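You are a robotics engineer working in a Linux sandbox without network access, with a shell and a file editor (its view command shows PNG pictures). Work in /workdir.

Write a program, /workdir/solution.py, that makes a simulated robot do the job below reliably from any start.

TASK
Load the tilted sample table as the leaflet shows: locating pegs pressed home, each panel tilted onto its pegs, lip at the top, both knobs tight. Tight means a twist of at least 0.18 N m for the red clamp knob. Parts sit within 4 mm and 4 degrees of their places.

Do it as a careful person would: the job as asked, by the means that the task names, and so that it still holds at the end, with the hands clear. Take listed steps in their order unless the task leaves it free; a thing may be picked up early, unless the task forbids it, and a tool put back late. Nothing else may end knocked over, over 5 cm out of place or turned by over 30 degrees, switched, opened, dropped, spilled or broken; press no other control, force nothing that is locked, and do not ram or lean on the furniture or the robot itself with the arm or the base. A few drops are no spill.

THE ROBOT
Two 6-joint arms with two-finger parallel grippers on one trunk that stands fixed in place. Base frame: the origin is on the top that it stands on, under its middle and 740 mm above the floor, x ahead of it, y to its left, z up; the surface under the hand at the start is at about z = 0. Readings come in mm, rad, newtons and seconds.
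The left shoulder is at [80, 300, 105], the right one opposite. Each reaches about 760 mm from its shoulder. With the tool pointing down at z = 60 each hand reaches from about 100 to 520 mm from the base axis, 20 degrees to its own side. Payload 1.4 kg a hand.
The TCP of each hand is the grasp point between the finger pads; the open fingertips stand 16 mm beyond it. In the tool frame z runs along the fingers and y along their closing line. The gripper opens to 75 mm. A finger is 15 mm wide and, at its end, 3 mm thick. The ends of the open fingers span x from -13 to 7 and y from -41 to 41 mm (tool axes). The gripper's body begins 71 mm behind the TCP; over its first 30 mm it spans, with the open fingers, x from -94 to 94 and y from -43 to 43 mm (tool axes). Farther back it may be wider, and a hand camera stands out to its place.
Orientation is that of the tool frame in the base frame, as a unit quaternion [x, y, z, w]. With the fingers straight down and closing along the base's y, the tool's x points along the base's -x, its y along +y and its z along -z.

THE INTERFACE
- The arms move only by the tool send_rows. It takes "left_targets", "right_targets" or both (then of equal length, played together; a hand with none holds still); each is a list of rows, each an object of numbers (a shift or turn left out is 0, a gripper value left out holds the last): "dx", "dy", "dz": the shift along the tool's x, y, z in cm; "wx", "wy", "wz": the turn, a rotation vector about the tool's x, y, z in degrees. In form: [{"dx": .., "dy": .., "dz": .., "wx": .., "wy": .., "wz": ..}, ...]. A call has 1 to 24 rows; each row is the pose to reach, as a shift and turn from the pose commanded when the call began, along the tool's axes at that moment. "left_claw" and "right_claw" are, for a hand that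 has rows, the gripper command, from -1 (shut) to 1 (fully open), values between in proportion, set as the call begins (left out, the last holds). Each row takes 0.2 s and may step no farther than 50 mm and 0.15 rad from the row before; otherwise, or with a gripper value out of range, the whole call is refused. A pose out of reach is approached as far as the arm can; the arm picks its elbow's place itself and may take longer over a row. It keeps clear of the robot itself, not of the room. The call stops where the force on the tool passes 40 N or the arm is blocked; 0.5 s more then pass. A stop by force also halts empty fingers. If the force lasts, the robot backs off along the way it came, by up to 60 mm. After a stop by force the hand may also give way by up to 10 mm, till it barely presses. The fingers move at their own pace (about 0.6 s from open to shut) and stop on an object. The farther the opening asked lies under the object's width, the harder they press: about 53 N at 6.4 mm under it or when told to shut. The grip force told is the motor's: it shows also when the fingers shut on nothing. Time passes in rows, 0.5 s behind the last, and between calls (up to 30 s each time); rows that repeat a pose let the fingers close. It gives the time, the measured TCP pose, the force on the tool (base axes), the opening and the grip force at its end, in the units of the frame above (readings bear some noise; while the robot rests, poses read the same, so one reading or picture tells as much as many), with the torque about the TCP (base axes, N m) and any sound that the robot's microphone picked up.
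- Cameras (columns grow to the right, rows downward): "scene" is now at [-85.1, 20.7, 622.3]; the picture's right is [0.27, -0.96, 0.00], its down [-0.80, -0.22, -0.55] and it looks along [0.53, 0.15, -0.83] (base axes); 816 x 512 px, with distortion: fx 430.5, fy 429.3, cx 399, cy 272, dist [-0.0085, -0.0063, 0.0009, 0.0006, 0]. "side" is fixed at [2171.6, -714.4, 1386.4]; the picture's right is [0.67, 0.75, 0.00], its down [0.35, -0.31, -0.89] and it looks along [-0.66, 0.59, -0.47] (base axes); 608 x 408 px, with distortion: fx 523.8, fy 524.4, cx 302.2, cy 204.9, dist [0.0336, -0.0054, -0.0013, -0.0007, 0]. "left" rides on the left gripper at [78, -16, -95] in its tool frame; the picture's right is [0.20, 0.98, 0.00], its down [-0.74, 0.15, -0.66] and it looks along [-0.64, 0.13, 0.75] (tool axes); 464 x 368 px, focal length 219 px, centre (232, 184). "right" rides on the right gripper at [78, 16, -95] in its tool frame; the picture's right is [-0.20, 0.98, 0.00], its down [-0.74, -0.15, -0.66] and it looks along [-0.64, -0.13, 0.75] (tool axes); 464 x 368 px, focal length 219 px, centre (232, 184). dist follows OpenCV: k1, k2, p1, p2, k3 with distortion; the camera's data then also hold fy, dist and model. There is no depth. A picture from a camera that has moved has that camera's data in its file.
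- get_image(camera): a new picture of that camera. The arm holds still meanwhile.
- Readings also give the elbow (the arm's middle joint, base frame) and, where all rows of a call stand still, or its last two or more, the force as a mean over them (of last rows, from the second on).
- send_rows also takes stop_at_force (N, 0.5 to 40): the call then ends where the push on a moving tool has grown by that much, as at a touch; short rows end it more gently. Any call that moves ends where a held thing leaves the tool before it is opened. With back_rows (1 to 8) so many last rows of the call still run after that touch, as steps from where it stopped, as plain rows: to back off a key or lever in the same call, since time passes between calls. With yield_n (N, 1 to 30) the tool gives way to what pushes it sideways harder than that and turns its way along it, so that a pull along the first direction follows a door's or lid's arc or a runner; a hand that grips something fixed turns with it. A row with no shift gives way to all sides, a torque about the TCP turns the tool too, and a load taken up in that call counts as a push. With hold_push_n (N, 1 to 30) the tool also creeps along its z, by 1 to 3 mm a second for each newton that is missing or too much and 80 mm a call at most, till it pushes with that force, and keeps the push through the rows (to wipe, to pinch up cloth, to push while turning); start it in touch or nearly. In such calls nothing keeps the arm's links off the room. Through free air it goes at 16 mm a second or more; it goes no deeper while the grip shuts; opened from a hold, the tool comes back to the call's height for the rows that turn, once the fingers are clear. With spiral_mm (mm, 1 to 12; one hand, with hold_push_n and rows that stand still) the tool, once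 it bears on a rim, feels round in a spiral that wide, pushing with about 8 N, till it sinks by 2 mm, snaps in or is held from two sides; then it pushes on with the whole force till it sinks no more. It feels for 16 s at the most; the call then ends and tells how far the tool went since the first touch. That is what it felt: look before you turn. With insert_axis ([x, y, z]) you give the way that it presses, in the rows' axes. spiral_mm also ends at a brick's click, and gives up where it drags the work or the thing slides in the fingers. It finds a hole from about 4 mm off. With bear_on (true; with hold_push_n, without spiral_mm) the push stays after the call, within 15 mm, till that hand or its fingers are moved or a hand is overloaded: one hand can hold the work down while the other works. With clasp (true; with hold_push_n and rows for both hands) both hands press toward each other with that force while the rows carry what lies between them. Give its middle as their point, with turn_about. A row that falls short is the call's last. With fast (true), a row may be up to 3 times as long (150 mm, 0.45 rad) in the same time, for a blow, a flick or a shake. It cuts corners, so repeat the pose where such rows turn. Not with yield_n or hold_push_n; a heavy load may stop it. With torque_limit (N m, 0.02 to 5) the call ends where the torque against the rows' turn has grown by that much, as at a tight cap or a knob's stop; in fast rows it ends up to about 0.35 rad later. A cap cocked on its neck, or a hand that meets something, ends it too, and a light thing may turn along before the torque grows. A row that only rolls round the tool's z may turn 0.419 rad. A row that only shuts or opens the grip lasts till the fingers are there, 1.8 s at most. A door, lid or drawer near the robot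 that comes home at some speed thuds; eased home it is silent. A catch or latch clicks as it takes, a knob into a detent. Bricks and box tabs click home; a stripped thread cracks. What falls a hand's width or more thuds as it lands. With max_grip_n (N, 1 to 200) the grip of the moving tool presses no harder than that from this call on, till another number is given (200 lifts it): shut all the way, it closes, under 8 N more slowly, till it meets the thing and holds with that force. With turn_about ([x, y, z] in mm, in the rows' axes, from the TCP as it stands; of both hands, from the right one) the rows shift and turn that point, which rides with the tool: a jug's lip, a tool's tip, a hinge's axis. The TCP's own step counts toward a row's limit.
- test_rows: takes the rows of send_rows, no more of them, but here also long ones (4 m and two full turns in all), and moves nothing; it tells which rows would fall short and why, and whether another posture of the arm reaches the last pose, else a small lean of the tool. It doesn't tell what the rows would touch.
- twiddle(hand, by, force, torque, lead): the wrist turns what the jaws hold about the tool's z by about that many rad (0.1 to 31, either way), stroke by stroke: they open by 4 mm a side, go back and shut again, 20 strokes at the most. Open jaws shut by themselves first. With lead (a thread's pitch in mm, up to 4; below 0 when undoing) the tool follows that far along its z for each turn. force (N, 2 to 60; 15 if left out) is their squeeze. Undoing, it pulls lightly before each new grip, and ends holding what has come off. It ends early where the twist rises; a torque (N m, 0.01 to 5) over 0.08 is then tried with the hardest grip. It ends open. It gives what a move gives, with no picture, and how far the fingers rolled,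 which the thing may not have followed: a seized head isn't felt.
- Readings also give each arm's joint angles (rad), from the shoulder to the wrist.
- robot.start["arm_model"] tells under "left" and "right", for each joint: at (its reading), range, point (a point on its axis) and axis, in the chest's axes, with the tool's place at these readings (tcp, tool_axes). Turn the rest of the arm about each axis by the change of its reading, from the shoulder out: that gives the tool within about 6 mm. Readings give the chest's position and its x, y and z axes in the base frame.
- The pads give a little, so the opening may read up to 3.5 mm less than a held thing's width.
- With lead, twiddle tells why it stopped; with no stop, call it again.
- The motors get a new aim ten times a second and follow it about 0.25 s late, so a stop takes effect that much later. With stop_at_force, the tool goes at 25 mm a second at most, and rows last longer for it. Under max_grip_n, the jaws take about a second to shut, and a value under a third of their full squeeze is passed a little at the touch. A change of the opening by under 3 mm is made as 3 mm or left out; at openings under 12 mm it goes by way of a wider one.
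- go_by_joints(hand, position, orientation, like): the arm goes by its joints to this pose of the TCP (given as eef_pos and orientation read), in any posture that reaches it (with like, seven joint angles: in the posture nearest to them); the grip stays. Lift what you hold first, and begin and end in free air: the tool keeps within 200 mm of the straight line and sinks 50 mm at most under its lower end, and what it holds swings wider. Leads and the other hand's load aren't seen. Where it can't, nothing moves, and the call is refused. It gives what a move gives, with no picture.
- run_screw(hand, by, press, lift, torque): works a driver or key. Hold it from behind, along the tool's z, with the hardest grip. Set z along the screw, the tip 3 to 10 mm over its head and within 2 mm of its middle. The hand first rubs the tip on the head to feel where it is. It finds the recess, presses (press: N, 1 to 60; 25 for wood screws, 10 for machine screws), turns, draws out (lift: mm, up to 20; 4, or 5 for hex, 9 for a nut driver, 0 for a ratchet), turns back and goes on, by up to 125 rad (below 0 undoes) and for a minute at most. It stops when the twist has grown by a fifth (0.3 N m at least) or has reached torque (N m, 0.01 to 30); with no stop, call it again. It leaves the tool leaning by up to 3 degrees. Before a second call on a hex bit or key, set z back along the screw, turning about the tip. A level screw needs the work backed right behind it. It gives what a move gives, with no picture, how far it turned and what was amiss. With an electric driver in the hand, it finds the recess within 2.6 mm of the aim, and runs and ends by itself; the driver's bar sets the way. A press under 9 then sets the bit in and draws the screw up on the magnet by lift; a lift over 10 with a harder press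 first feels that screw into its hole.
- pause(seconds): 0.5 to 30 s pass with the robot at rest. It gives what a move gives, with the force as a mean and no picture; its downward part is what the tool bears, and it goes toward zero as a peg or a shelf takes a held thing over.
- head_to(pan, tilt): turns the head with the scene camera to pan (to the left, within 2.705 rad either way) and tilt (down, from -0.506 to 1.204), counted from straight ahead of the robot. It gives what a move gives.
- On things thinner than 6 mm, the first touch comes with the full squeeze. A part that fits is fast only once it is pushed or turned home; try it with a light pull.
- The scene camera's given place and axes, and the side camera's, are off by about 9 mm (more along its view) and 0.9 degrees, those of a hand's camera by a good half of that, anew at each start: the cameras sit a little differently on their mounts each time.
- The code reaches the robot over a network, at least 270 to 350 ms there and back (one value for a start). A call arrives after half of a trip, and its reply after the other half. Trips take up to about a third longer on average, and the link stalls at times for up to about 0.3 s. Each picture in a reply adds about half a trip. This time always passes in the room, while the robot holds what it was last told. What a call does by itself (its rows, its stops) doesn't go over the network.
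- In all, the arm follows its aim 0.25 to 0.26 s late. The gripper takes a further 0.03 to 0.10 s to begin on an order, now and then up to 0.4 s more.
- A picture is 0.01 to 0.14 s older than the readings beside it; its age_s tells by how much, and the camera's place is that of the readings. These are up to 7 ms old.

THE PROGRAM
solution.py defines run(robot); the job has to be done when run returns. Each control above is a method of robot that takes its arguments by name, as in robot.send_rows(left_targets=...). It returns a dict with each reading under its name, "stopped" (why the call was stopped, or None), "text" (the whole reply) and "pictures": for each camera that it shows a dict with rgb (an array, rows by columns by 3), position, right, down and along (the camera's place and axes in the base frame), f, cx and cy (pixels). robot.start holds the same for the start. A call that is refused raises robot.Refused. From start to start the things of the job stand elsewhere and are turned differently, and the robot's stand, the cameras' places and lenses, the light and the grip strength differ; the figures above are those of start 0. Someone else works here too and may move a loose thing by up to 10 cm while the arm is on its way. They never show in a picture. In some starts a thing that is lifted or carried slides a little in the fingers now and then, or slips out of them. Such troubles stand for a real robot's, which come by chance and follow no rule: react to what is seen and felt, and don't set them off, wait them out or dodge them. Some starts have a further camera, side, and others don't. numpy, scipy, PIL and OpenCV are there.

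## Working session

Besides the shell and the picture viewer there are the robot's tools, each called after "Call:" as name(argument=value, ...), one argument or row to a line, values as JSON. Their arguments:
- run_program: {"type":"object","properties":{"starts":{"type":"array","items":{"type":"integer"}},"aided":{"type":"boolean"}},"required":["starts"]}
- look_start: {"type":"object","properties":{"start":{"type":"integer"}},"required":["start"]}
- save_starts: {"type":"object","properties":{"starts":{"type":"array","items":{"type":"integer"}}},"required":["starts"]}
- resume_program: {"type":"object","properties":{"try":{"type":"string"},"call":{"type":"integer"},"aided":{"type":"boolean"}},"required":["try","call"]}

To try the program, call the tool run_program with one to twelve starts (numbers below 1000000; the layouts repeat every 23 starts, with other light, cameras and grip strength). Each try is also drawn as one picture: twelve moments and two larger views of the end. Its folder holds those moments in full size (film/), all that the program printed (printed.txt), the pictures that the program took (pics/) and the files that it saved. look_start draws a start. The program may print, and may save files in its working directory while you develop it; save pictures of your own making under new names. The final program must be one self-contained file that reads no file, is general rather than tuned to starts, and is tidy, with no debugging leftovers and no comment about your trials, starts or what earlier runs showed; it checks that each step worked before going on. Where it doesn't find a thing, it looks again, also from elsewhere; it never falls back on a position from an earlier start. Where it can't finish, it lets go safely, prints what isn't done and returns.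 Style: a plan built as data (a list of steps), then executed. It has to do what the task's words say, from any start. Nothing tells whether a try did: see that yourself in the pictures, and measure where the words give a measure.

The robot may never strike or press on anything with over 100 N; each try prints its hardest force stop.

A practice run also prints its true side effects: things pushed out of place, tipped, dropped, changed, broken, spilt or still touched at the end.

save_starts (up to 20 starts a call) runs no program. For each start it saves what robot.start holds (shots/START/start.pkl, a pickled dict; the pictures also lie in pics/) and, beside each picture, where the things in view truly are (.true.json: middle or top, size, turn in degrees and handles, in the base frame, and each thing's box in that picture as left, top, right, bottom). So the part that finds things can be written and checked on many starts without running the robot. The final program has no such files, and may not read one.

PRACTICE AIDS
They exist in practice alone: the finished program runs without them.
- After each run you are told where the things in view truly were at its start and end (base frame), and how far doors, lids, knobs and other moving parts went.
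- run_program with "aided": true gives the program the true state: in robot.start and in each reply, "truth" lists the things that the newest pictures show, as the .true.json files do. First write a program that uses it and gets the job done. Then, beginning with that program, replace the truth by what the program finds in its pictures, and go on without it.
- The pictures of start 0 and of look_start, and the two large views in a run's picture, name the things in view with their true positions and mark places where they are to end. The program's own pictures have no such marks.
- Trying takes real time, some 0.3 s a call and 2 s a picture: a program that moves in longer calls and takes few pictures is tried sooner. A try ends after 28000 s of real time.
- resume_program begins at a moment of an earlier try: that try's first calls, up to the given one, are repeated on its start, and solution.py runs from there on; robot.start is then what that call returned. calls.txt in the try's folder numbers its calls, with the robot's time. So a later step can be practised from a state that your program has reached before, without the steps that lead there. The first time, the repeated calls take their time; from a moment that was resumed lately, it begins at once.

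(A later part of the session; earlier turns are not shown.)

Call:
run_program(
  starts=[46,47,48,51,52,53,59,62,63,65,77,81],
)

```text
start 46: the simulator could not run this start; take another

start 47: the program ran to its end; ended at 1391 s after 607 calls; force stops 0; side effects: none; picture: runs/046_start47/film.png
truly, at the start (base frame, mm): silver sample panel middle [268.0, 372.0, 41.0], turned -64.0 degrees; gold sample panel middle [469.0, 472.0, 41.0], turned -113.0 degrees; black sample panel middle [541.0, -136.0, 41.0], turned -57.0 degrees; white locating peg middle [241.0, -29.0, 10.0], turned 76.0 degrees; white locating peg middle [296.0, 51.0, 10.0], turned 31.0 degrees; white locating peg middle [300.0, -148.0, 25.0], turned -98.0 degrees; white locating peg middle [353.0, -156.0, 25.0], turned -98.0 degrees; white locating peg middle [172.0, -238.0, 10.0], turned 126.0 degrees; white locating peg middle [346.0, -207.0, 25.0], turned -98.0 degrees; red clamp knob middle [405.0, -318.0, 13.0], turned -68.0 degrees; red clamp knob middle [538.0, -287.0, 13.0], turned 30.0 degrees; peg block middle [327.0, -152.0, 10.0], turned -98.0 degrees; panel rest middle [268.0, 372.0, 15.0], turned -64.0 degrees; panel rest middle [541.0, -136.0, 15.0], turned -57.0 degrees; panel rest middle [469.0, 472.0, 15.0], turned -113.0 degrees; batch tag carton middle [750.0, -485.0, 45.0], turned -101.0 degrees
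truly, at the end (base frame, mm): silver sample panel middle [432.0, 23.0, 133.0], turned -90.0 degrees; gold sample panel middle [432.0, 274.0, 133.0], turned -90.0 degrees; black sample panel middle [432.0, 150.0, 133.0], turned -90.0 degrees; white locating peg middle [379.0, 245.0, 67.0], turned -111.0 degrees; white locating peg middle [378.0, 307.0, 67.0], turned -77.0 degrees; white locating peg middle [378.0, -7.0, 67.0], turned -66.0 degrees; white locating peg middle [378.0, 119.0, 67.0], turned -59.0 degrees; white locating peg middle [378.0, 181.0, 67.0], turned -104.0 degrees; white locating peg middle [379.0, 55.0, 67.0], turned -50.0 degrees; red clamp knob middle [433.0, 213.0, 139.0], turned -47.0 degrees; red clamp knob middle [433.0, 87.0, 139.0], turned 168.0 degrees; panel rest middle [268.0, 372.0, 15.0], turned -64.0 degrees; peg block middle [326.0, -152.0, 10.0], turned -98.0 degrees; panel rest middle [470.0, 472.0, 15.0], turned -113.0 degrees
setbacks: ['"tilt the black panel onto its pegs": the right hand cannot get at the'] DONE

calls 607 pictures 83 cpu 195.6

start 48: the program ran to its end; ended at 4059 s after 1492 calls; force stops 0; side effects: none; picture: runs/046_start48/film.png
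truly, at the start (base frame, mm): silver sample panel middle [270.0, 357.0, 41.0], turned -85.0 degrees; gold sample panel middle [486.0, 462.0, 41.0], turned -99.0 degrees; black sample panel middle [609.0, -66.0, 41.0], turned -91.0 degrees; white locating peg middle [294.0, 48.0, 10.0], turned -20.0 degrees; white locating peg middle [312.0, -46.0, 10.0], turned -161.0 degrees; white locating peg middle [114.0, -56.0, 10.0], turned 158.0 degrees; white locating peg middle [439.0, -116.0, 10.0], turned 97.0 degrees; white locating peg middle [209.0, -175.0, 10.0], turned 91.0 degrees; white locating peg middle [342.0, -222.0, 25.0], turned -90.0 degrees; red clamp knob middle [428.0, -207.0, 13.0], turned 49.0 degrees; red clamp knob middle [425.0, -274.0, 13.0], turned 169.0 degrees; panel rest middle [270.0, 357.0, 15.0], turned -85.0 degrees; peg block middle [315.0, -170.0, 10.0], turned -90.0 degrees; panel rest middle [486.0, 462.0, 15.0], turned -99.0 degrees; panel rest middle [609.0, -66.0, 15.0], turned -91.0 degrees; batch tag carton middle [750.0, -485.0, 45.0], turned -101.0 degrees
truly, at the end (base frame, mm): silver sample panel middle [270.0, 357.0, 41.0], turned -85.0 degrees; gold sample panel middle [432.0, 277.0, 133.0], turned -90.0 degrees; black sample panel middle [724.0, -64.0, 28.0], turned -89.0 degrees; white locating peg middle [379.0, 181.0, 67.0], turned -105.0 degrees; white locating peg middle [379.0, 245.0, 67.0], turned -121.0 degrees; white locating peg middle [379.0, 119.0, 67.0], turned 13.0 degrees; white locating peg middle [379.0, 307.0, 67.0], turned -112.0 degrees; white locating peg middle [378.0, 55.0, 67.0], turned -61.0 degrees; white locating peg middle [379.0, -7.0, 67.0], turned -51.0 degrees; red clamp knob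 middle [428.0, -207.0, 13.0], turned 49.0 degrees; red clamp knob middle [425.0, -274.0, 13.0], turned 169.0 degrees; panel rest middle [270.0, 357.0, 15.0], turned -85.0 degrees; panel rest middle [486.0, 462.0, 15.0], turned -99.0 degrees; peg block middle [315.0, -170.0, 10.0], turned -90.0 degrees
ack panel onto its pegs": the black slipped from the right', '"tilt the black panel onto its pegs": no black is to be found.', '"tilt the black panel onto its pegs": no black is to be found.', '"tilt the black panel onto its pegs": no black is to be found.', '"tilt the black panel onto its pegs": no black is to be found.', '"tilt the black panel onto its pegs": no black is to be found.'] NOT DONE

calls 1492 pictures 537 cpu 851.4

start 51: the program ran to its end; ended at 1372 s after 603 calls; force stops 0; side effects: none; picture: runs/046_start51/film.png
truly, at the start (base frame, mm): silver sample panel middle [206.0, 397.0, 41.0], turned -68.0 degrees; gold sample panel middle [407.0, 415.0, 41.0], turned -81.0 degrees; black sample panel middle [492.0, -116.0, 41.0], turned -97.0 degrees; white locating peg middle [266.0, -13.0, 10.0], turned -125.0 degrees; white locating peg middle [258.0, 64.0, 10.0], turned -144.0 degrees; white locating peg middle [78.0, -69.0, 10.0], turned -8.0 degrees; white locating peg middle [342.0, -170.0, 25.0], turned -90.0 degrees; white locating peg middle [406.0, -315.0, 10.0], turned 162.0 degrees; white locating peg middle [342.0, -222.0, 25.0], turned -90.0 degrees; red clamp knob middle [275.0, -368.0, 13.0], turned -121.0 degrees; red clamp knob middle [423.0, -381.0, 13.0], turned 177.0 degrees; panel rest middle [206.0, 397.0, 15.0], turned -68.0 degrees; panel rest middle [407.0, 415.0, 15.0], turned -81.0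 degrees; peg block middle [315.0, -170.0, 10.0], turned -90.0 degrees; panel rest middle [492.0, -116.0, 15.0], turned -97.0 degrees; batch tag carton middle [750.0, -485.0, 45.0], turned -101.0 degrees
truly, at the end (base frame, mm): silver sample panel middle [432.0, 24.0, 133.0], turned -90.0 degrees; gold sample panel middle [432.0, 276.0, 133.0], turned -90.0 degrees; black sample panel middle [432.0, 150.0, 133.0], turned -90.0 degrees; white locating peg middle [378.0, 181.0, 67.0], turned -92.0 degrees; white locating peg middle [378.0, 245.0, 67.0], turned -104.0 degrees; white locating peg middle [378.0, 307.0, 67.0], turned -115.0 degrees; white locating peg middle [378.0, 55.0, 67.0], turned -52.0 degrees; white locating peg middle [378.0, 119.0, 67.0], turned -95.0 degrees; white locating peg middle [378.0, -7.0, 67.0], turned -41.0 degrees; red clamp knob middle [433.0, 213.0, 139.0], turned -90.0 degrees; red clamp knob middle [433.0, 87.0, 139.0], turned -140.0 degrees; panel rest middle [206.0, 397.0, 15.0], turned -68.0 degrees; panel rest middle [407.0, 415.0, 15.0], turned -81.0 degrees; peg block middle [315.0, -170.0, 10.0], turned -90.0 degrees
setbacks: [] DONE

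calls 603 pictures 81 cpu 180.8

start 52: the program ran to its end; ended at 1400 s after 614 calls; force stops 0; side effects: none; picture: runs/046_start52/film.png
truly, at the start (base frame, mm): silver sample panel middle [230.0, 402.0, 41.0], turned -71.0 degrees; gold sample panel middle [447.0, 410.0, 41.0], turned -92.0 degrees; black sample panel middle [506.0, -208.0, 41.0], turned -59.0 degrees; white locating peg middle [200.0, -51.0, 10.0], turned 174.0 degrees; white locating peg middle [356.0, -206.0, 10.0], turned -101.0 degrees; white locating peg middle [109.0, -140.0, 10.0], turned 175.0 degrees; white locating peg middle [292.0, -220.0, 25.0], turned -90.0 degrees; white locating peg middle [258.0, -326.0, 10.0], turned -21.0 degrees; red clamp knob middle [317.0, -409.0, 13.0], turned -74.0 degrees; red clamp knob middle [562.0, -372.0, 13.0], turned -44.0 degrees; panel rest middle [230.0, 402.0, 15.0], turned -71.0 degrees; panel rest middle [506.0, -208.0, 15.0], turned -59.0 degrees; peg block middle [265.0, -220.0, 10.0], turned -90.0 degrees; panel rest middle [447.0, 410.0, 15.0], turned -92.0 degrees; batch tag carton middle [700.0, -535.0, 45.0], turned -101.0 degrees; leaflet middle [647.0, 542.0, 133.0], turned -92.0 degrees
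truly, at the end (base frame, mm): silver sample panel middle [382.0, -26.0, 133.0], turned -90.0 degrees; gold sample panel middle [382.0, 227.0, 133.0], turned -90.0 degrees; black sample panel middle [382.0, 100.0, 133.0], turned -90.0 degrees; white locating peg middle [329.0, 131.0, 67.0], turned 40.0 degrees; white locating peg middle [329.0, 257.0, 67.0], turned 78.0 degrees; white locating peg middle [329.0, 5.0, 67.0], turned 102.0 degrees; white locating peg middle [328.0, -57.0, 67.0], turned -69.0 degrees; white locating peg middle [329.0, 69.0, 67.0], turned -68.0 degrees; white locating peg middle [329.0, 195.0, 67.0], turned 44.0 degrees; red clamp knob middle [383.0, 163.0, 139.0], turned -44.0 degrees; red clamp knob middle [383.0, 37.0, 139.0], turned -89.0 degrees; peg block middle [265.0, -220.0, 10.0], turned -90.0 degrees; panel rest middle [230.0, 402.0, 15.0], turned -71.0 degrees; panel rest middle [447.0, 410.0, 15.0], turned -92.0 degrees
setbacks: ['"tighten the right knob": the fingers missed the knob.'] DONE

calls 614 pictures 83 cpu 196.8

start 53: the program ran to its end; ended at 1501 s after 653 calls; force stops 0; side effects: none; picture: runs/046_start53/film.png
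truly, at the start (base frame, mm): silver sample panel middle [197.0, 422.0, 41.0], turned -113.0 degrees; gold sample panel middle [414.0, 425.0, 41.0], turned -108.0 degrees; black sample panel middle [560.0, -96.0, 41.0], turned -74.0 degrees; white locating peg middle [159.0, -30.0, 10.0], turned 130.0 degrees; white locating peg middle [260.0, -20.0, 25.0], turned -90.0 degrees; white locating peg middle [260.0, -72.0, 25.0], turned -90.0 degrees; white locating peg middle [206.0, -123.0, 25.0], turned -90.0 degrees; red clamp knob middle [465.0, -337.0, 13.0], turned -37.0 degrees; red clamp knob middle [547.0, -264.0, 13.0], turned 41.0 degrees; panel rest middle [197.0, 422.0, 15.0], turned -113.0 degrees; panel rest middle [414.0, 425.0, 15.0], turned -108.0 degrees; panel rest middle [560.0, -96.0, 15.0], turned -74.0 degrees; peg block middle [233.0, -71.0, 10.0], turned -90.0 degrees; batch tag carton middle [700.0, -485.0, 45.0], turned -101.0 degrees; leaflet middle [644.0, 587.0, 133.0], turned -89.0 degrees
truly, at the end (base frame, mm): silver sample panel middle [382.0, 23.0, 133.0], turned -90.0 degrees; gold sample panel middle [382.0, 275.0, 133.0], turned -90.0 degrees; black sample panel middle [382.0, 149.0, 133.0], turned -90.0 degrees; white locating peg middle [329.0, 181.0, 67.0], turned 111.0 degrees; white locating peg middle [328.0, 119.0, 67.0], turned -83.0 degrees; white locating peg middle [328.0, 245.0, 67.0], turned -92.0 degrees; white locating peg middle [329.0, -7.0, 67.0], turned -69.0 degrees; white locating peg middle [329.0, 55.0, 67.0], turned -120.0 degrees; white locating peg middle [329.0, 307.0, 67.0], turned -55.0 degrees; red clamp knob middle [383.0, 213.0, 139.0], turned -33.0 degrees; red clamp knob middle [383.0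, 87.0, 139.0], turned -27.0 degrees; panel rest middle [197.0, 422.0, 15.0], turned -113.0 degrees; peg block middle [231.0, -72.0, 10.0], turned -91.0 degrees; panel rest middle [416.0, 425.0, 15.0], turned -107.0 degrees
setbacks: ['"press peg 1 home": the peg does not lie as it was seen.'] DONE

calls 653 pictures 80 cpu 194.0

start 59: the program ran to its end; ended at 1386 s after 613 calls; force stops 0; side effects: none; picture: runs/046_start59/film.png
truly, at the start (base frame, mm): silver sample panel middle [256.0, 361.0, 41.0], turned -66.0 degrees; gold sample panel middle [475.0, 451.0, 41.0], turned -78.0 degrees; black sample panel middle [534.0, -113.0, 41.0], turned -78.0 degrees; white locating peg middle [170.0, 10.0, 10.0], turned -148.0 degrees; white locating peg middle [250.0, 2.0, 10.0], turned 128.0 degrees; white locating peg middle [173.0, -86.0, 10.0], turned 89.0 degrees; white locating peg middle [273.0, -64.0, 10.0], turned -43.0 degrees; white locating peg middle [282.0, -231.0, 25.0], turned -86.0 degrees; white locating peg middle [336.0, -227.0, 25.0], turned -86.0 degrees; red clamp knob middle [331.0, -325.0, 13.0], turned 144.0 degrees; red clamp knob middle [513.0, -226.0, 13.0], turned -42.0 degrees; peg block middle [306.0, -177.0, 10.0], turned -86.0 degrees; panel rest middle [256.0, 361.0, 15.0], turned -66.0 degrees; panel rest middle [475.0, 451.0, 15.0], turned -78.0 degrees; panel rest middle [534.0, -113.0, 15.0], turned -78.0 degrees; batch tag carton middle [750.0, -485.0, 45.0], turned -101.0 degrees
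truly, at the end (base frame, mm): silver sample panel middle [432.0, 23.0, 133.0], turned -90.0 degrees; gold sample panel middle [432.0, 277.0, 133.0], turned -90.0 degrees; black sample panel middle [432.0, 152.0, 133.0], turned -90.0 degrees; white locating peg middle [379.0, 119.0, 67.0], turned 167.0 degrees; white locating peg middle [378.0, 245.0, 67.0], turned -96.0 degrees; white locating peg middle [379.0, 307.0, 67.0], turned -113.0 degrees; white locating peg middle [379.0, 181.0, 67.0], turned -152.0 degrees; white locating peg middle [379.0, 55.0, 67.0], turned -125.0 degrees; white locating peg middle [378.0, -7.0, 67.0], turned -67.0 degrees; red clamp knob middle [433.0, 213.0, 139.0], turned 131.0 degrees; red clamp knob middle [433.0, 87.0, 139.0], turned 72.0 degrees; panel rest middle [256.0, 361.0, 15.0], turned -66.0 degrees; peg block middle [305.0, -177.0, 10.0], turned -87.0 degrees; panel rest middle [475.0, 451.0, 15.0], turned -78.0 degrees
setbacks: ['"press peg 1 home": the peg does not lie as it was seen.'] DONE

calls 613 pictures 79 cpu 181.5

start 62: the program ran to its end; ended at 4783 s after 1634 calls; force stops 0; side effects: none; picture: runs/046_start62/film.png
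truly, at the start (base frame, mm): silver sample panel middle [224.0, 361.0, 41.0], turned -90.0 degrees; gold sample panel middle [430.0, 427.0, 41.0], turned -93.0 degrees; black sample panel middle [624.0, -140.0, 41.0], turned -69.0 degrees; white locating peg middle [195.0, -38.0, 25.0], turned -126.0 degrees; white locating peg middle [456.0, -205.0, 10.0], turned 153.0 degrees; white locating peg middle [164.0, -80.0, 25.0], turned -126.0 degrees; white locating peg middle [208.0, -112.0, 25.0], turned -126.0 degrees; white locating peg middle [298.0, -257.0, 10.0], turned 53.0 degrees; white locating peg middle [178.0, -154.0, 25.0], turned -126.0 degrees; red clamp knob middle [354.0, -387.0, 13.0], turned -23.0 degrees; red clamp knob middle [529.0, -306.0, 13.0], turned 0.0 degrees; panel rest middle [430.0, 427.0, 15.0], turned -93.0 degrees; panel rest middle [224.0, 361.0, 15.0], turned -90.0 degrees; panel rest middle [624.0, -140.0, 15.0], turned -69.0 degrees; peg block middle [186.0, -96.0, 10.0], turned -126.0 degrees; batch tag carton middle [750.0, -535.0, 45.0], turned -101.0 degrees
truly, at the end (base frame, mm): silver sample panel middle [224.0, 361.0, 41.0], turned -90.0 degrees; gold sample panel middle [432.0, 228.0, 133.0], turned -90.0 degrees; black sample panel middle [709.0, -118.0, 33.0], turned -58.0 degrees; white locating peg middle [378.0, 69.0, 67.0], turned -108.0 degrees; white locating peg middle [379.0, 5.0, 67.0], turned -159.0 degrees; white locating peg middle [378.0, -57.0, 67.0], turned -125.0 degrees; white locating peg middle [378.0, 131.0, 67.0], turned 157.0 degrees; red clamp knob middle [354.0, -387.0, 13.0], turned -23.0 degrees; red clamp knob middle [529.0, -306.0, 13.0], turned 0.0 degrees; panel rest middle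 [224.0, 361.0, 15.0], turned -90.0 degrees; panel rest middle [430.0, 427.0, 15.0], turned -93.0 degrees; peg block middle [186.0, -96.0, 10.0], turned -126.0 degrees
t the black panel onto its pegs": no black is to be found.', '"tilt the black panel onto its pegs": no black is to be found.', '"tilt the black panel onto its pegs": no black is to be found.', '"tilt the black panel onto its pegs": no black is to be found.', '"tilt the black panel onto its pegs": no black is to be found.', '"tilt the black panel onto its pegs": no black is to be found.'] NOT DONE

calls 1634 pictures 607 cpu 948.5

start 63: the program ran to its end; ended at 1355 s after 589 calls; force stops 0; side effects: none; picture: runs/046_start63/film.png
truly, at the start (base frame, mm): silver sample panel middle [255.0, 342.0, 41.0], turned -70.0 degrees; gold sample panel middle [465.0, 461.0, 41.0], turned -56.0 degrees; black sample panel middle [512.0, -184.0, 41.0], turned -89.0 degrees; white locating peg middle [218.0, -49.0, 10.0], turned -84.0 degrees; white locating peg middle [291.0, 67.0, 10.0], turned 136.0 degrees; white locating peg middle [164.0, -44.0, 10.0], turned 98.0 degrees; white locating peg middle [342.0, -170.0, 25.0], turned -90.0 degrees; white locating peg middle [211.0, -149.0, 10.0], turned -36.0 degrees; white locating peg middle [395.0, -216.0, 10.0], turned -37.0 degrees; red clamp knob middle [484.0, -279.0, 13.0], turned -8.0 degrees; red clamp knob middle [592.0, -382.0, 13.0], turned -12.0 degrees; panel rest middle [255.0, 342.0, 15.0], turned -70.0 degrees; peg block middle [315.0, -170.0, 10.0], turned -90.0 degrees; panel rest middle [512.0, -184.0, 15.0], turned -89.0 degrees; panel rest middle [465.0, 461.0, 15.0], turned -56.0 degrees; batch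 tag carton middle [750.0, -485.0, 45.0], turned -101.0 degrees
truly, at the end (base frame, mm): silver sample panel middle [432.0, 25.0, 133.0], turned -90.0 degrees; gold sample panel middle [432.0, 277.0, 133.0], turned -90.0 degrees; black sample panel middle [432.0, 149.0, 133.0], turned -90.0 degrees; white locating peg middle [379.0, 181.0, 67.0], turned -105.0 degrees; white locating peg middle [379.0, 307.0, 67.0], turned 85.0 degrees; white locating peg middle [378.0, 119.0, 67.0], turned 68.0 degrees; white locating peg middle [379.0, -7.0, 67.0], turned -52.0 degrees; white locating peg middle [379.0, 55.0, 67.0], turned -50.0 degrees; white locating peg middle [379.0, 245.0, 67.0], turned -1.0 degrees; red clamp knob middle [433.0, 213.0, 139.0], turned 158.0 degrees; red clamp knob middle [433.0, 87.0, 139.0], turned -46.0 degrees; panel rest middle [255.0, 341.0, 15.0], turned -70.0 degrees; peg block middle [315.0, -170.0, 10.0], turned -90.0 degrees; panel rest middle [465.0, 461.0, 15.0], turned -56.0 degrees
setbacks: [] DONE

calls 589 pictures 80 cpu 172.1

start 65: the simulator could not run this start; take another

start 77: the program ran to its end; ended at 413 s after 190 calls; force stops 0; side effects: none; picture: runs/046_start77/film.png
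truly, at the start (base frame, mm): silver sample panel middle [227.0, 288.0, 41.0], turned -74.0 degrees; gold sample panel middle [460.0, 451.0, 41.0], turned -61.0 degrees; black sample panel middle [597.0, -160.0, 41.0], turned -108.0 degrees; white locating peg middle [188.0, -28.0, 10.0], turned -119.0 degrees; white locating peg middle [391.0, -164.0, 10.0], turned -97.0 degrees; white locating peg middle [136.0, -178.0, 10.0], turned 123.0 degrees; white locating peg middle [378.0, -272.0, 10.0], turned -27.0 degrees; white locating peg middle [200.0, -215.0, 10.0], turned 90.0 degrees; white locating peg middle [372.0, -320.0, 10.0], turned 0.0 degrees; red clamp knob middle [540.0, -397.0, 13.0], turned 129.0 degrees; red clamp knob middle [444.0, -341.0, 13.0], turned -8.0 degrees; peg block middle [315.0, -220.0, 10.0], turned -90.0 degrees; panel rest middle [227.0, 288.0, 15.0], turned -74.0 degrees; panel rest middle [460.0, 451.0, 15.0], turned -61.0 degrees; panel rest middle [597.0, -160.0, 15.0], turned -108.0 degrees; leaflet middle [712.0, 538.0, 133.0], turned -95.0 degrees
truly, at the end (base frame, mm): silver sample panel middle [227.0, 288.0, 41.0], turned -74.0 degrees; gold sample panel middle [460.0, 451.0, 41.0], turned -61.0 degrees; black sample panel middle [597.0, -160.0, 41.0], turned -108.0 degrees; white locating peg middle [379.0, 5.0, 67.0], turned -134.0 degrees; white locating peg middle [391.0, -164.0, 10.0], turned -97.0 degrees; white locating peg middle [136.0, -178.0, 10.0], turned 123.0 degrees; white locating peg middle [378.0, -272.0, 10.0], turned -27.0 degrees; white locating peg middle [379.0, -57.0, 67.0], turned -80.0 degrees; white locating peg middle [372.0, -320.0, 10.0], turned 0.0 degrees; red clamp knob middle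 [540.0, -397.0, 13.0], turned 129.0 degrees; red clamp knob middle [444.0, -341.0, 13.0], turned -8.0 degrees; panel rest middle [227.0, 288.0, 15.0], turned -74.0 degrees; peg block middle [315.0, -220.0, 10.0], turned -90.0 degrees; panel rest middle [460.0, 451.0, 15.0], turned -61.0 degrees
ach.', '"press peg 4 home": the right arm was stopped: out of reach.', '"press peg 4 home": the right arm was stopped: out of reach.', '"press peg 4 home": the right arm was stopped: out of reach.', '"press peg 4 home": the right arm was stopped: out of reach.', '"press peg 4 home": the right arm was stopped: out of reach.', '"press peg 4 home": the right arm was stopped: out of reach.'] NOT DONE

calls 190 pictures 50 cpu 60.1

start 81: the program ran to its end; ended at 1469 s after 664 calls; force stops 0; side effects: none; picture: runs/046_start81/film.png
truly, at the start (base frame, mm): silver sample panel middle [255.0, 355.0, 41.0], turned -128.0 degrees; gold sample panel middle [471.0, 330.0, 41.0], turned -99.0 degrees; black sample panel middle [504.0, -269.0, 41.0], turned -90.0 degrees; white locating peg middle [305.0, -61.0, 10.0], turned 173.0 degrees; white locating peg middle [254.0, -101.0, 10.0], turned 62.0 degrees; white locating peg middle [195.0, -205.0, 25.0], turned -79.0 degrees; white locating peg middle [369.0, -246.0, 10.0], turned 48.0 degrees; white locating peg middle [204.0, -256.0, 25.0], turned -79.0 degrees; white locating peg middle [257.0, -246.0, 25.0], turned -79.0 degrees; red clamp knob middle [435.0, -377.0, 13.0], turned -170.0 degrees; red clamp knob middle [703.0, -395.0, 13.0], turned -41.0 degrees; panel rest middle [471.0, 330.0, 15.0], turned -99.0 degrees; panel rest middle [504.0, -269.0, 15.0], turned -90.0 degrees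; panel rest middle [255.0, 355.0, 15.0], turned -128.0 degrees; peg block middle [221.0, -200.0, 10.0], turned -79.0 degrees; leaflet middle [723.0, 422.0, 133.0], turned -89.0 degrees
truly, at the end (base frame, mm): silver sample panel middle [432.0, -76.0, 133.0], turned -90.0 degrees; gold sample panel middle [432.0, 177.0, 133.0], turned -90.0 degrees; black sample panel middle [432.0, 50.0, 133.0], turned -90.0 degrees; white locating peg middle [379.0, 145.0, 67.0], turned -125.0 degrees; white locating peg middle [379.0, 207.0, 67.0], turned -84.0 degrees; white locating peg middle [379.0, -45.0, 67.0], turned -111.0 degrees; white locating peg middle [378.0, 81.0, 67.0], turned -84.0 degrees; white locating peg middle [379.0, 19.0, 67.0], turned -90.0 degrees; white locating peg middle [378.0, -107.0, 67.0], turned -41.0 degrees; red clamp knob middle [433.0, 113.0, 139.0], turned -165.0 degrees; red clamp knob middle [433.0, -13.0, 139.0], turned 51.0 degrees; peg block middle [221.0, -200.0, 10.0], turned -80.0 degrees; panel rest middle [255.0, 355.0, 15.0], turned -128.0 degrees; panel rest middle [471.0, 330.0, 15.0], turned -99.0 degrees; panel rest middle [504.0, -269.0, 15.0], turned -89.0 degrees
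setbacks: [] DONE

calls 664 pictures 85 cpu 218.3
```

```bash
cd /workdir && ls runs | tail -30 && wc -l src/*.py && sed -n 1,200p runs/046_start48/out.txt | cut -c1-220 | head -150
```

```text
044_start30
044_start33
044_start34
044_start35
044_start37
044_start45
045_start36
045_start38
045_start39
045_start40
045_start41
045_start42
045_start43
045_start44
045_start50
045_start54
045_start55
045_start58
046_start46
046_start47
046_start48
046_start51
046_start52
046_start53
046_start59
046_start62
046_start63
046_start65
046_start77
046_start81
   120 src/a_geometry.py
   343 src/b_robot.py
   210 src/c_camera.py
   132 src/d_table.py
   339 src/d_things.py
   204 src/e_cell.py
   317 src/f_hands.py
   368 src/g_jobs.py
    74 src/h_plan.py
  2107 total
--- study the table with the left hand call 0 t 0.0 real 0
fingers 72 [1.1 0.2 1.2]
misfits [1.2 0.6 1.2 2.  1.5 1.  1.5 0.8 0.7] [365.92 145.48  -0.01]
--- survey the left of the bench call 19 t 36.5 real 55
--- study the table with the right hand call 29 t 58.0 real 95
fingers 70 [-0.7 -0.8 -0.6]
misfits [0.6 1.4 0.9 3.2 0.9 1.  1.1 0.7] [379.42 149.22   0.  ]
--- survey the right of the bench call 48 t 105.2 real 172
--- find all parts call 65 t 158.0 real 272
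--- press peg 6 home call 65 t 158.0 real 272
[379.42 149.22   0.  ] 596.0 [('sil', [258.0, 353.0, 32.0]), ('peg', [298.0, 47.0, 9.0]), ('gol', [473.0, 456.0, 33.0]), ('blo', [313.0, -172.0, 20.0]), ('kno', [426.0, -208.0, 17.0]), ('peg', [340.0, -224.0, 31.0]), ('p
held 26 0.96 [-0.8 -0.3 -1.2  0.  -0.1 -0. ] table 69 0.73 [-1.5  0.3  0.5] 0: -0.5 -2.0 13.8 > 13.3; 1: -0.8 -0.1 10.7 > 8.5; 2: 0.8 0.7 13.6 > 13.6; 3: 1.2 -1.8 14.0 > 13.8; 4: -0.9 0.2 10.5 > 6.2; 18 [ 0.2 -1.3 -1.4] 
--- press peg 5 home call 93 t 211.8 real 346
held 40 0.91 [-0.4 -0.4  0.8  0.   0.7 -0. ] handover 55 0.95 [-0.65 -1.56 -0.66]
held 26 0.9 [ 0.9  0.  -1.  -0.  -0.4 -0. ] table 168 0.84 [ 0.2 -0.5 -0.7] 0: -0.5 -0.5 9.6 > 5.9; 18 [-0.7  2.9  2.7] 1 25 [-0.3  3.1 -1.6] 2 left [ 0.6  0.8 -1.2]
--- press peg 4 home call 120 t 264.9 real 424
held 45 1.0 [-0.1  0.4  0.1 -0.   0.1  0. ] handover 53 0.9 [1.34 0.5  2.93]
held 24 0.92 [ 0.  -0.2 -0.8  0.   0.1 -0. ] table 108 0.74 [-0.9  0.  -0.2] 0: 2.2 0.6 15.7 > 14.9; 1: -1.5 -3.5 15.4 > 13.7; 2: 1.4 1.3 15.5 > 14.8; 3: 1.2 1.3 15.0 > 14.9; 4: -3.8 -4.2 15.2 > 14.9; 5: 0.5 -0.1 15.2 > 
--- press peg 3 home call 209 t 432.4 real 648
held 41 0.91 [-0.  -0.5 -0.2  0.   0.5 -0. ] handover 56 0.97 [-1.25 -1.32 -0.88]
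held 24 0.89 [ 0.5 -0.  -1.1  0.  -0.3 -0. ] table 208 0.83 [ 0.  -0.4 -0. ] 0: -1.4 0.2 8.2 > 5.5; 18 [-1.8  0.8  2.6] 3 25 [-1.5  1.  -1.4] 4 left [-0.7  1.4 -0.8]
--- press peg 2 home call 239 t 495.7 real 714
put peg [191. -43.  11.]
held 43 0.98 [-0.1 -0.4  0.   0.   0.8 -0. ] handover 57 0.98 [-1.2  -1.53 -0.94]
held 25 0.86 [ 0.5 -0.  -1.3 -0.  -0.3 -0. ] table 198 0.92 [-0.1 -0.5 -0.1] 0: -4.1 -2.7 12.7 > 13.0; 1: -0.8 0.4 8.1 > 5.9; 18 [-0.4 -0.9  3.3] 4 25 [-0.8 -0.2 -1.3] 5 left [-0.7  1.  -0.9]
--- press peg 1 home call 284 t 598.6 real 813
put peg [ 333. -356.    8.]
held 40 0.91 [-0.7 -0.4  0.3  0.   0.2 -0. ] handover 53 0.91 [-2.59 -1.23  0.3 ]
held 26 0.93 [ 0.7 -0.  -1.4 -0.  -0.5 -0. ] table 117 0.9 [ 0.1 -0.4  0.8] 0: -5.6 -0.8 13.1 > 14.0; 1: -1.6 -0.4 7.4 > 5.7; 18 [-1.7 -0.5  3.7] 5 25 [-1.8 -0.1 -0.8] 6 left [-1.9 -1.1 -0.1]
--- tilt the gold panel onto its pegs call 335 t 709.7 real 940
lip [2, 2, 0, 2] [ 0.72 -0.75 -0.79] w 3.1 2.5 1.7 1.1 1.1
held 325 0.96 [-0.2  0.2 -3.5  0.1 -0.1 -0.2] SLIP? 1.01 held 245 0.72 [-0.1  0.   0.  -0.1  0.   0. ] table 59 0.79 [ 0.   0.2 -0.5] [ 0.1 24.3 41.8 12.3 -0.5 -0.3] [ 0.3 15.8  9.6 12.2 -0.3 -0.2] held 330 0.98 [-0.1 -0
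table 108 0.82 [ 0.2  0.1 -0.3] final 362 0.96 [-0.8 -0.3 -0.7 -0.3  0.2 -0. ]
--- tilt the black panel onto its pegs call 364 t 763.2 real 1025
lip [2, 4, 1, 8] [-0.03 -0.67 -0.35] w 4.5 0.0 0.0 0.0 0.0
SLIP? 1.61 held 39 0.11 [-12.1   0.6   3.7   1.1  46.3   0.2] Setback in "tilt the black panel onto its pegs": the black slipped from the right hand.
lip [2, 4, 1, 8] [-1.43 -1.85 -1.62] w 0.0 0.0 0.0 0.0 0.0
SLIP? 1.26 held 37 0.11 [ 1.9  2.4 -5.1 -0.8 -0.3 -1.1] Setback in "tilt the black panel onto its pegs": the black slipped from the right hand.
lip [2, 4, 1, 9] [ 1.14  0.95 -0.69] w 0.0 0.0 0.0 0.0 0.0
SLIP? 1.86 held 37 0.11 [-15.1   0.4  10.   -0.4  45.6  -0.2] Setback in "tilt the black panel onto its pegs": the black slipped from the right hand.
Setback in "tilt the black panel onto its pegs": no black is to be found.
Setback in "tilt the black panel onto its pegs": no black is to be found.
Setback in "tilt the black panel onto its pegs": no black is to be found.
Setback in "tilt the black panel onto its pegs": no black is to be found.
Setback in "tilt the black panel onto its pegs": no black is to be found.
NOT DONE tilt the black panel onto its pegs
setbacks: ['"tilt the black panel onto its pegs": the black slipped from the right', '"tilt the black panel onto its pegs": the black slipped from the right', '"tilt the black panel onto its pegs": the black slipped from
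```

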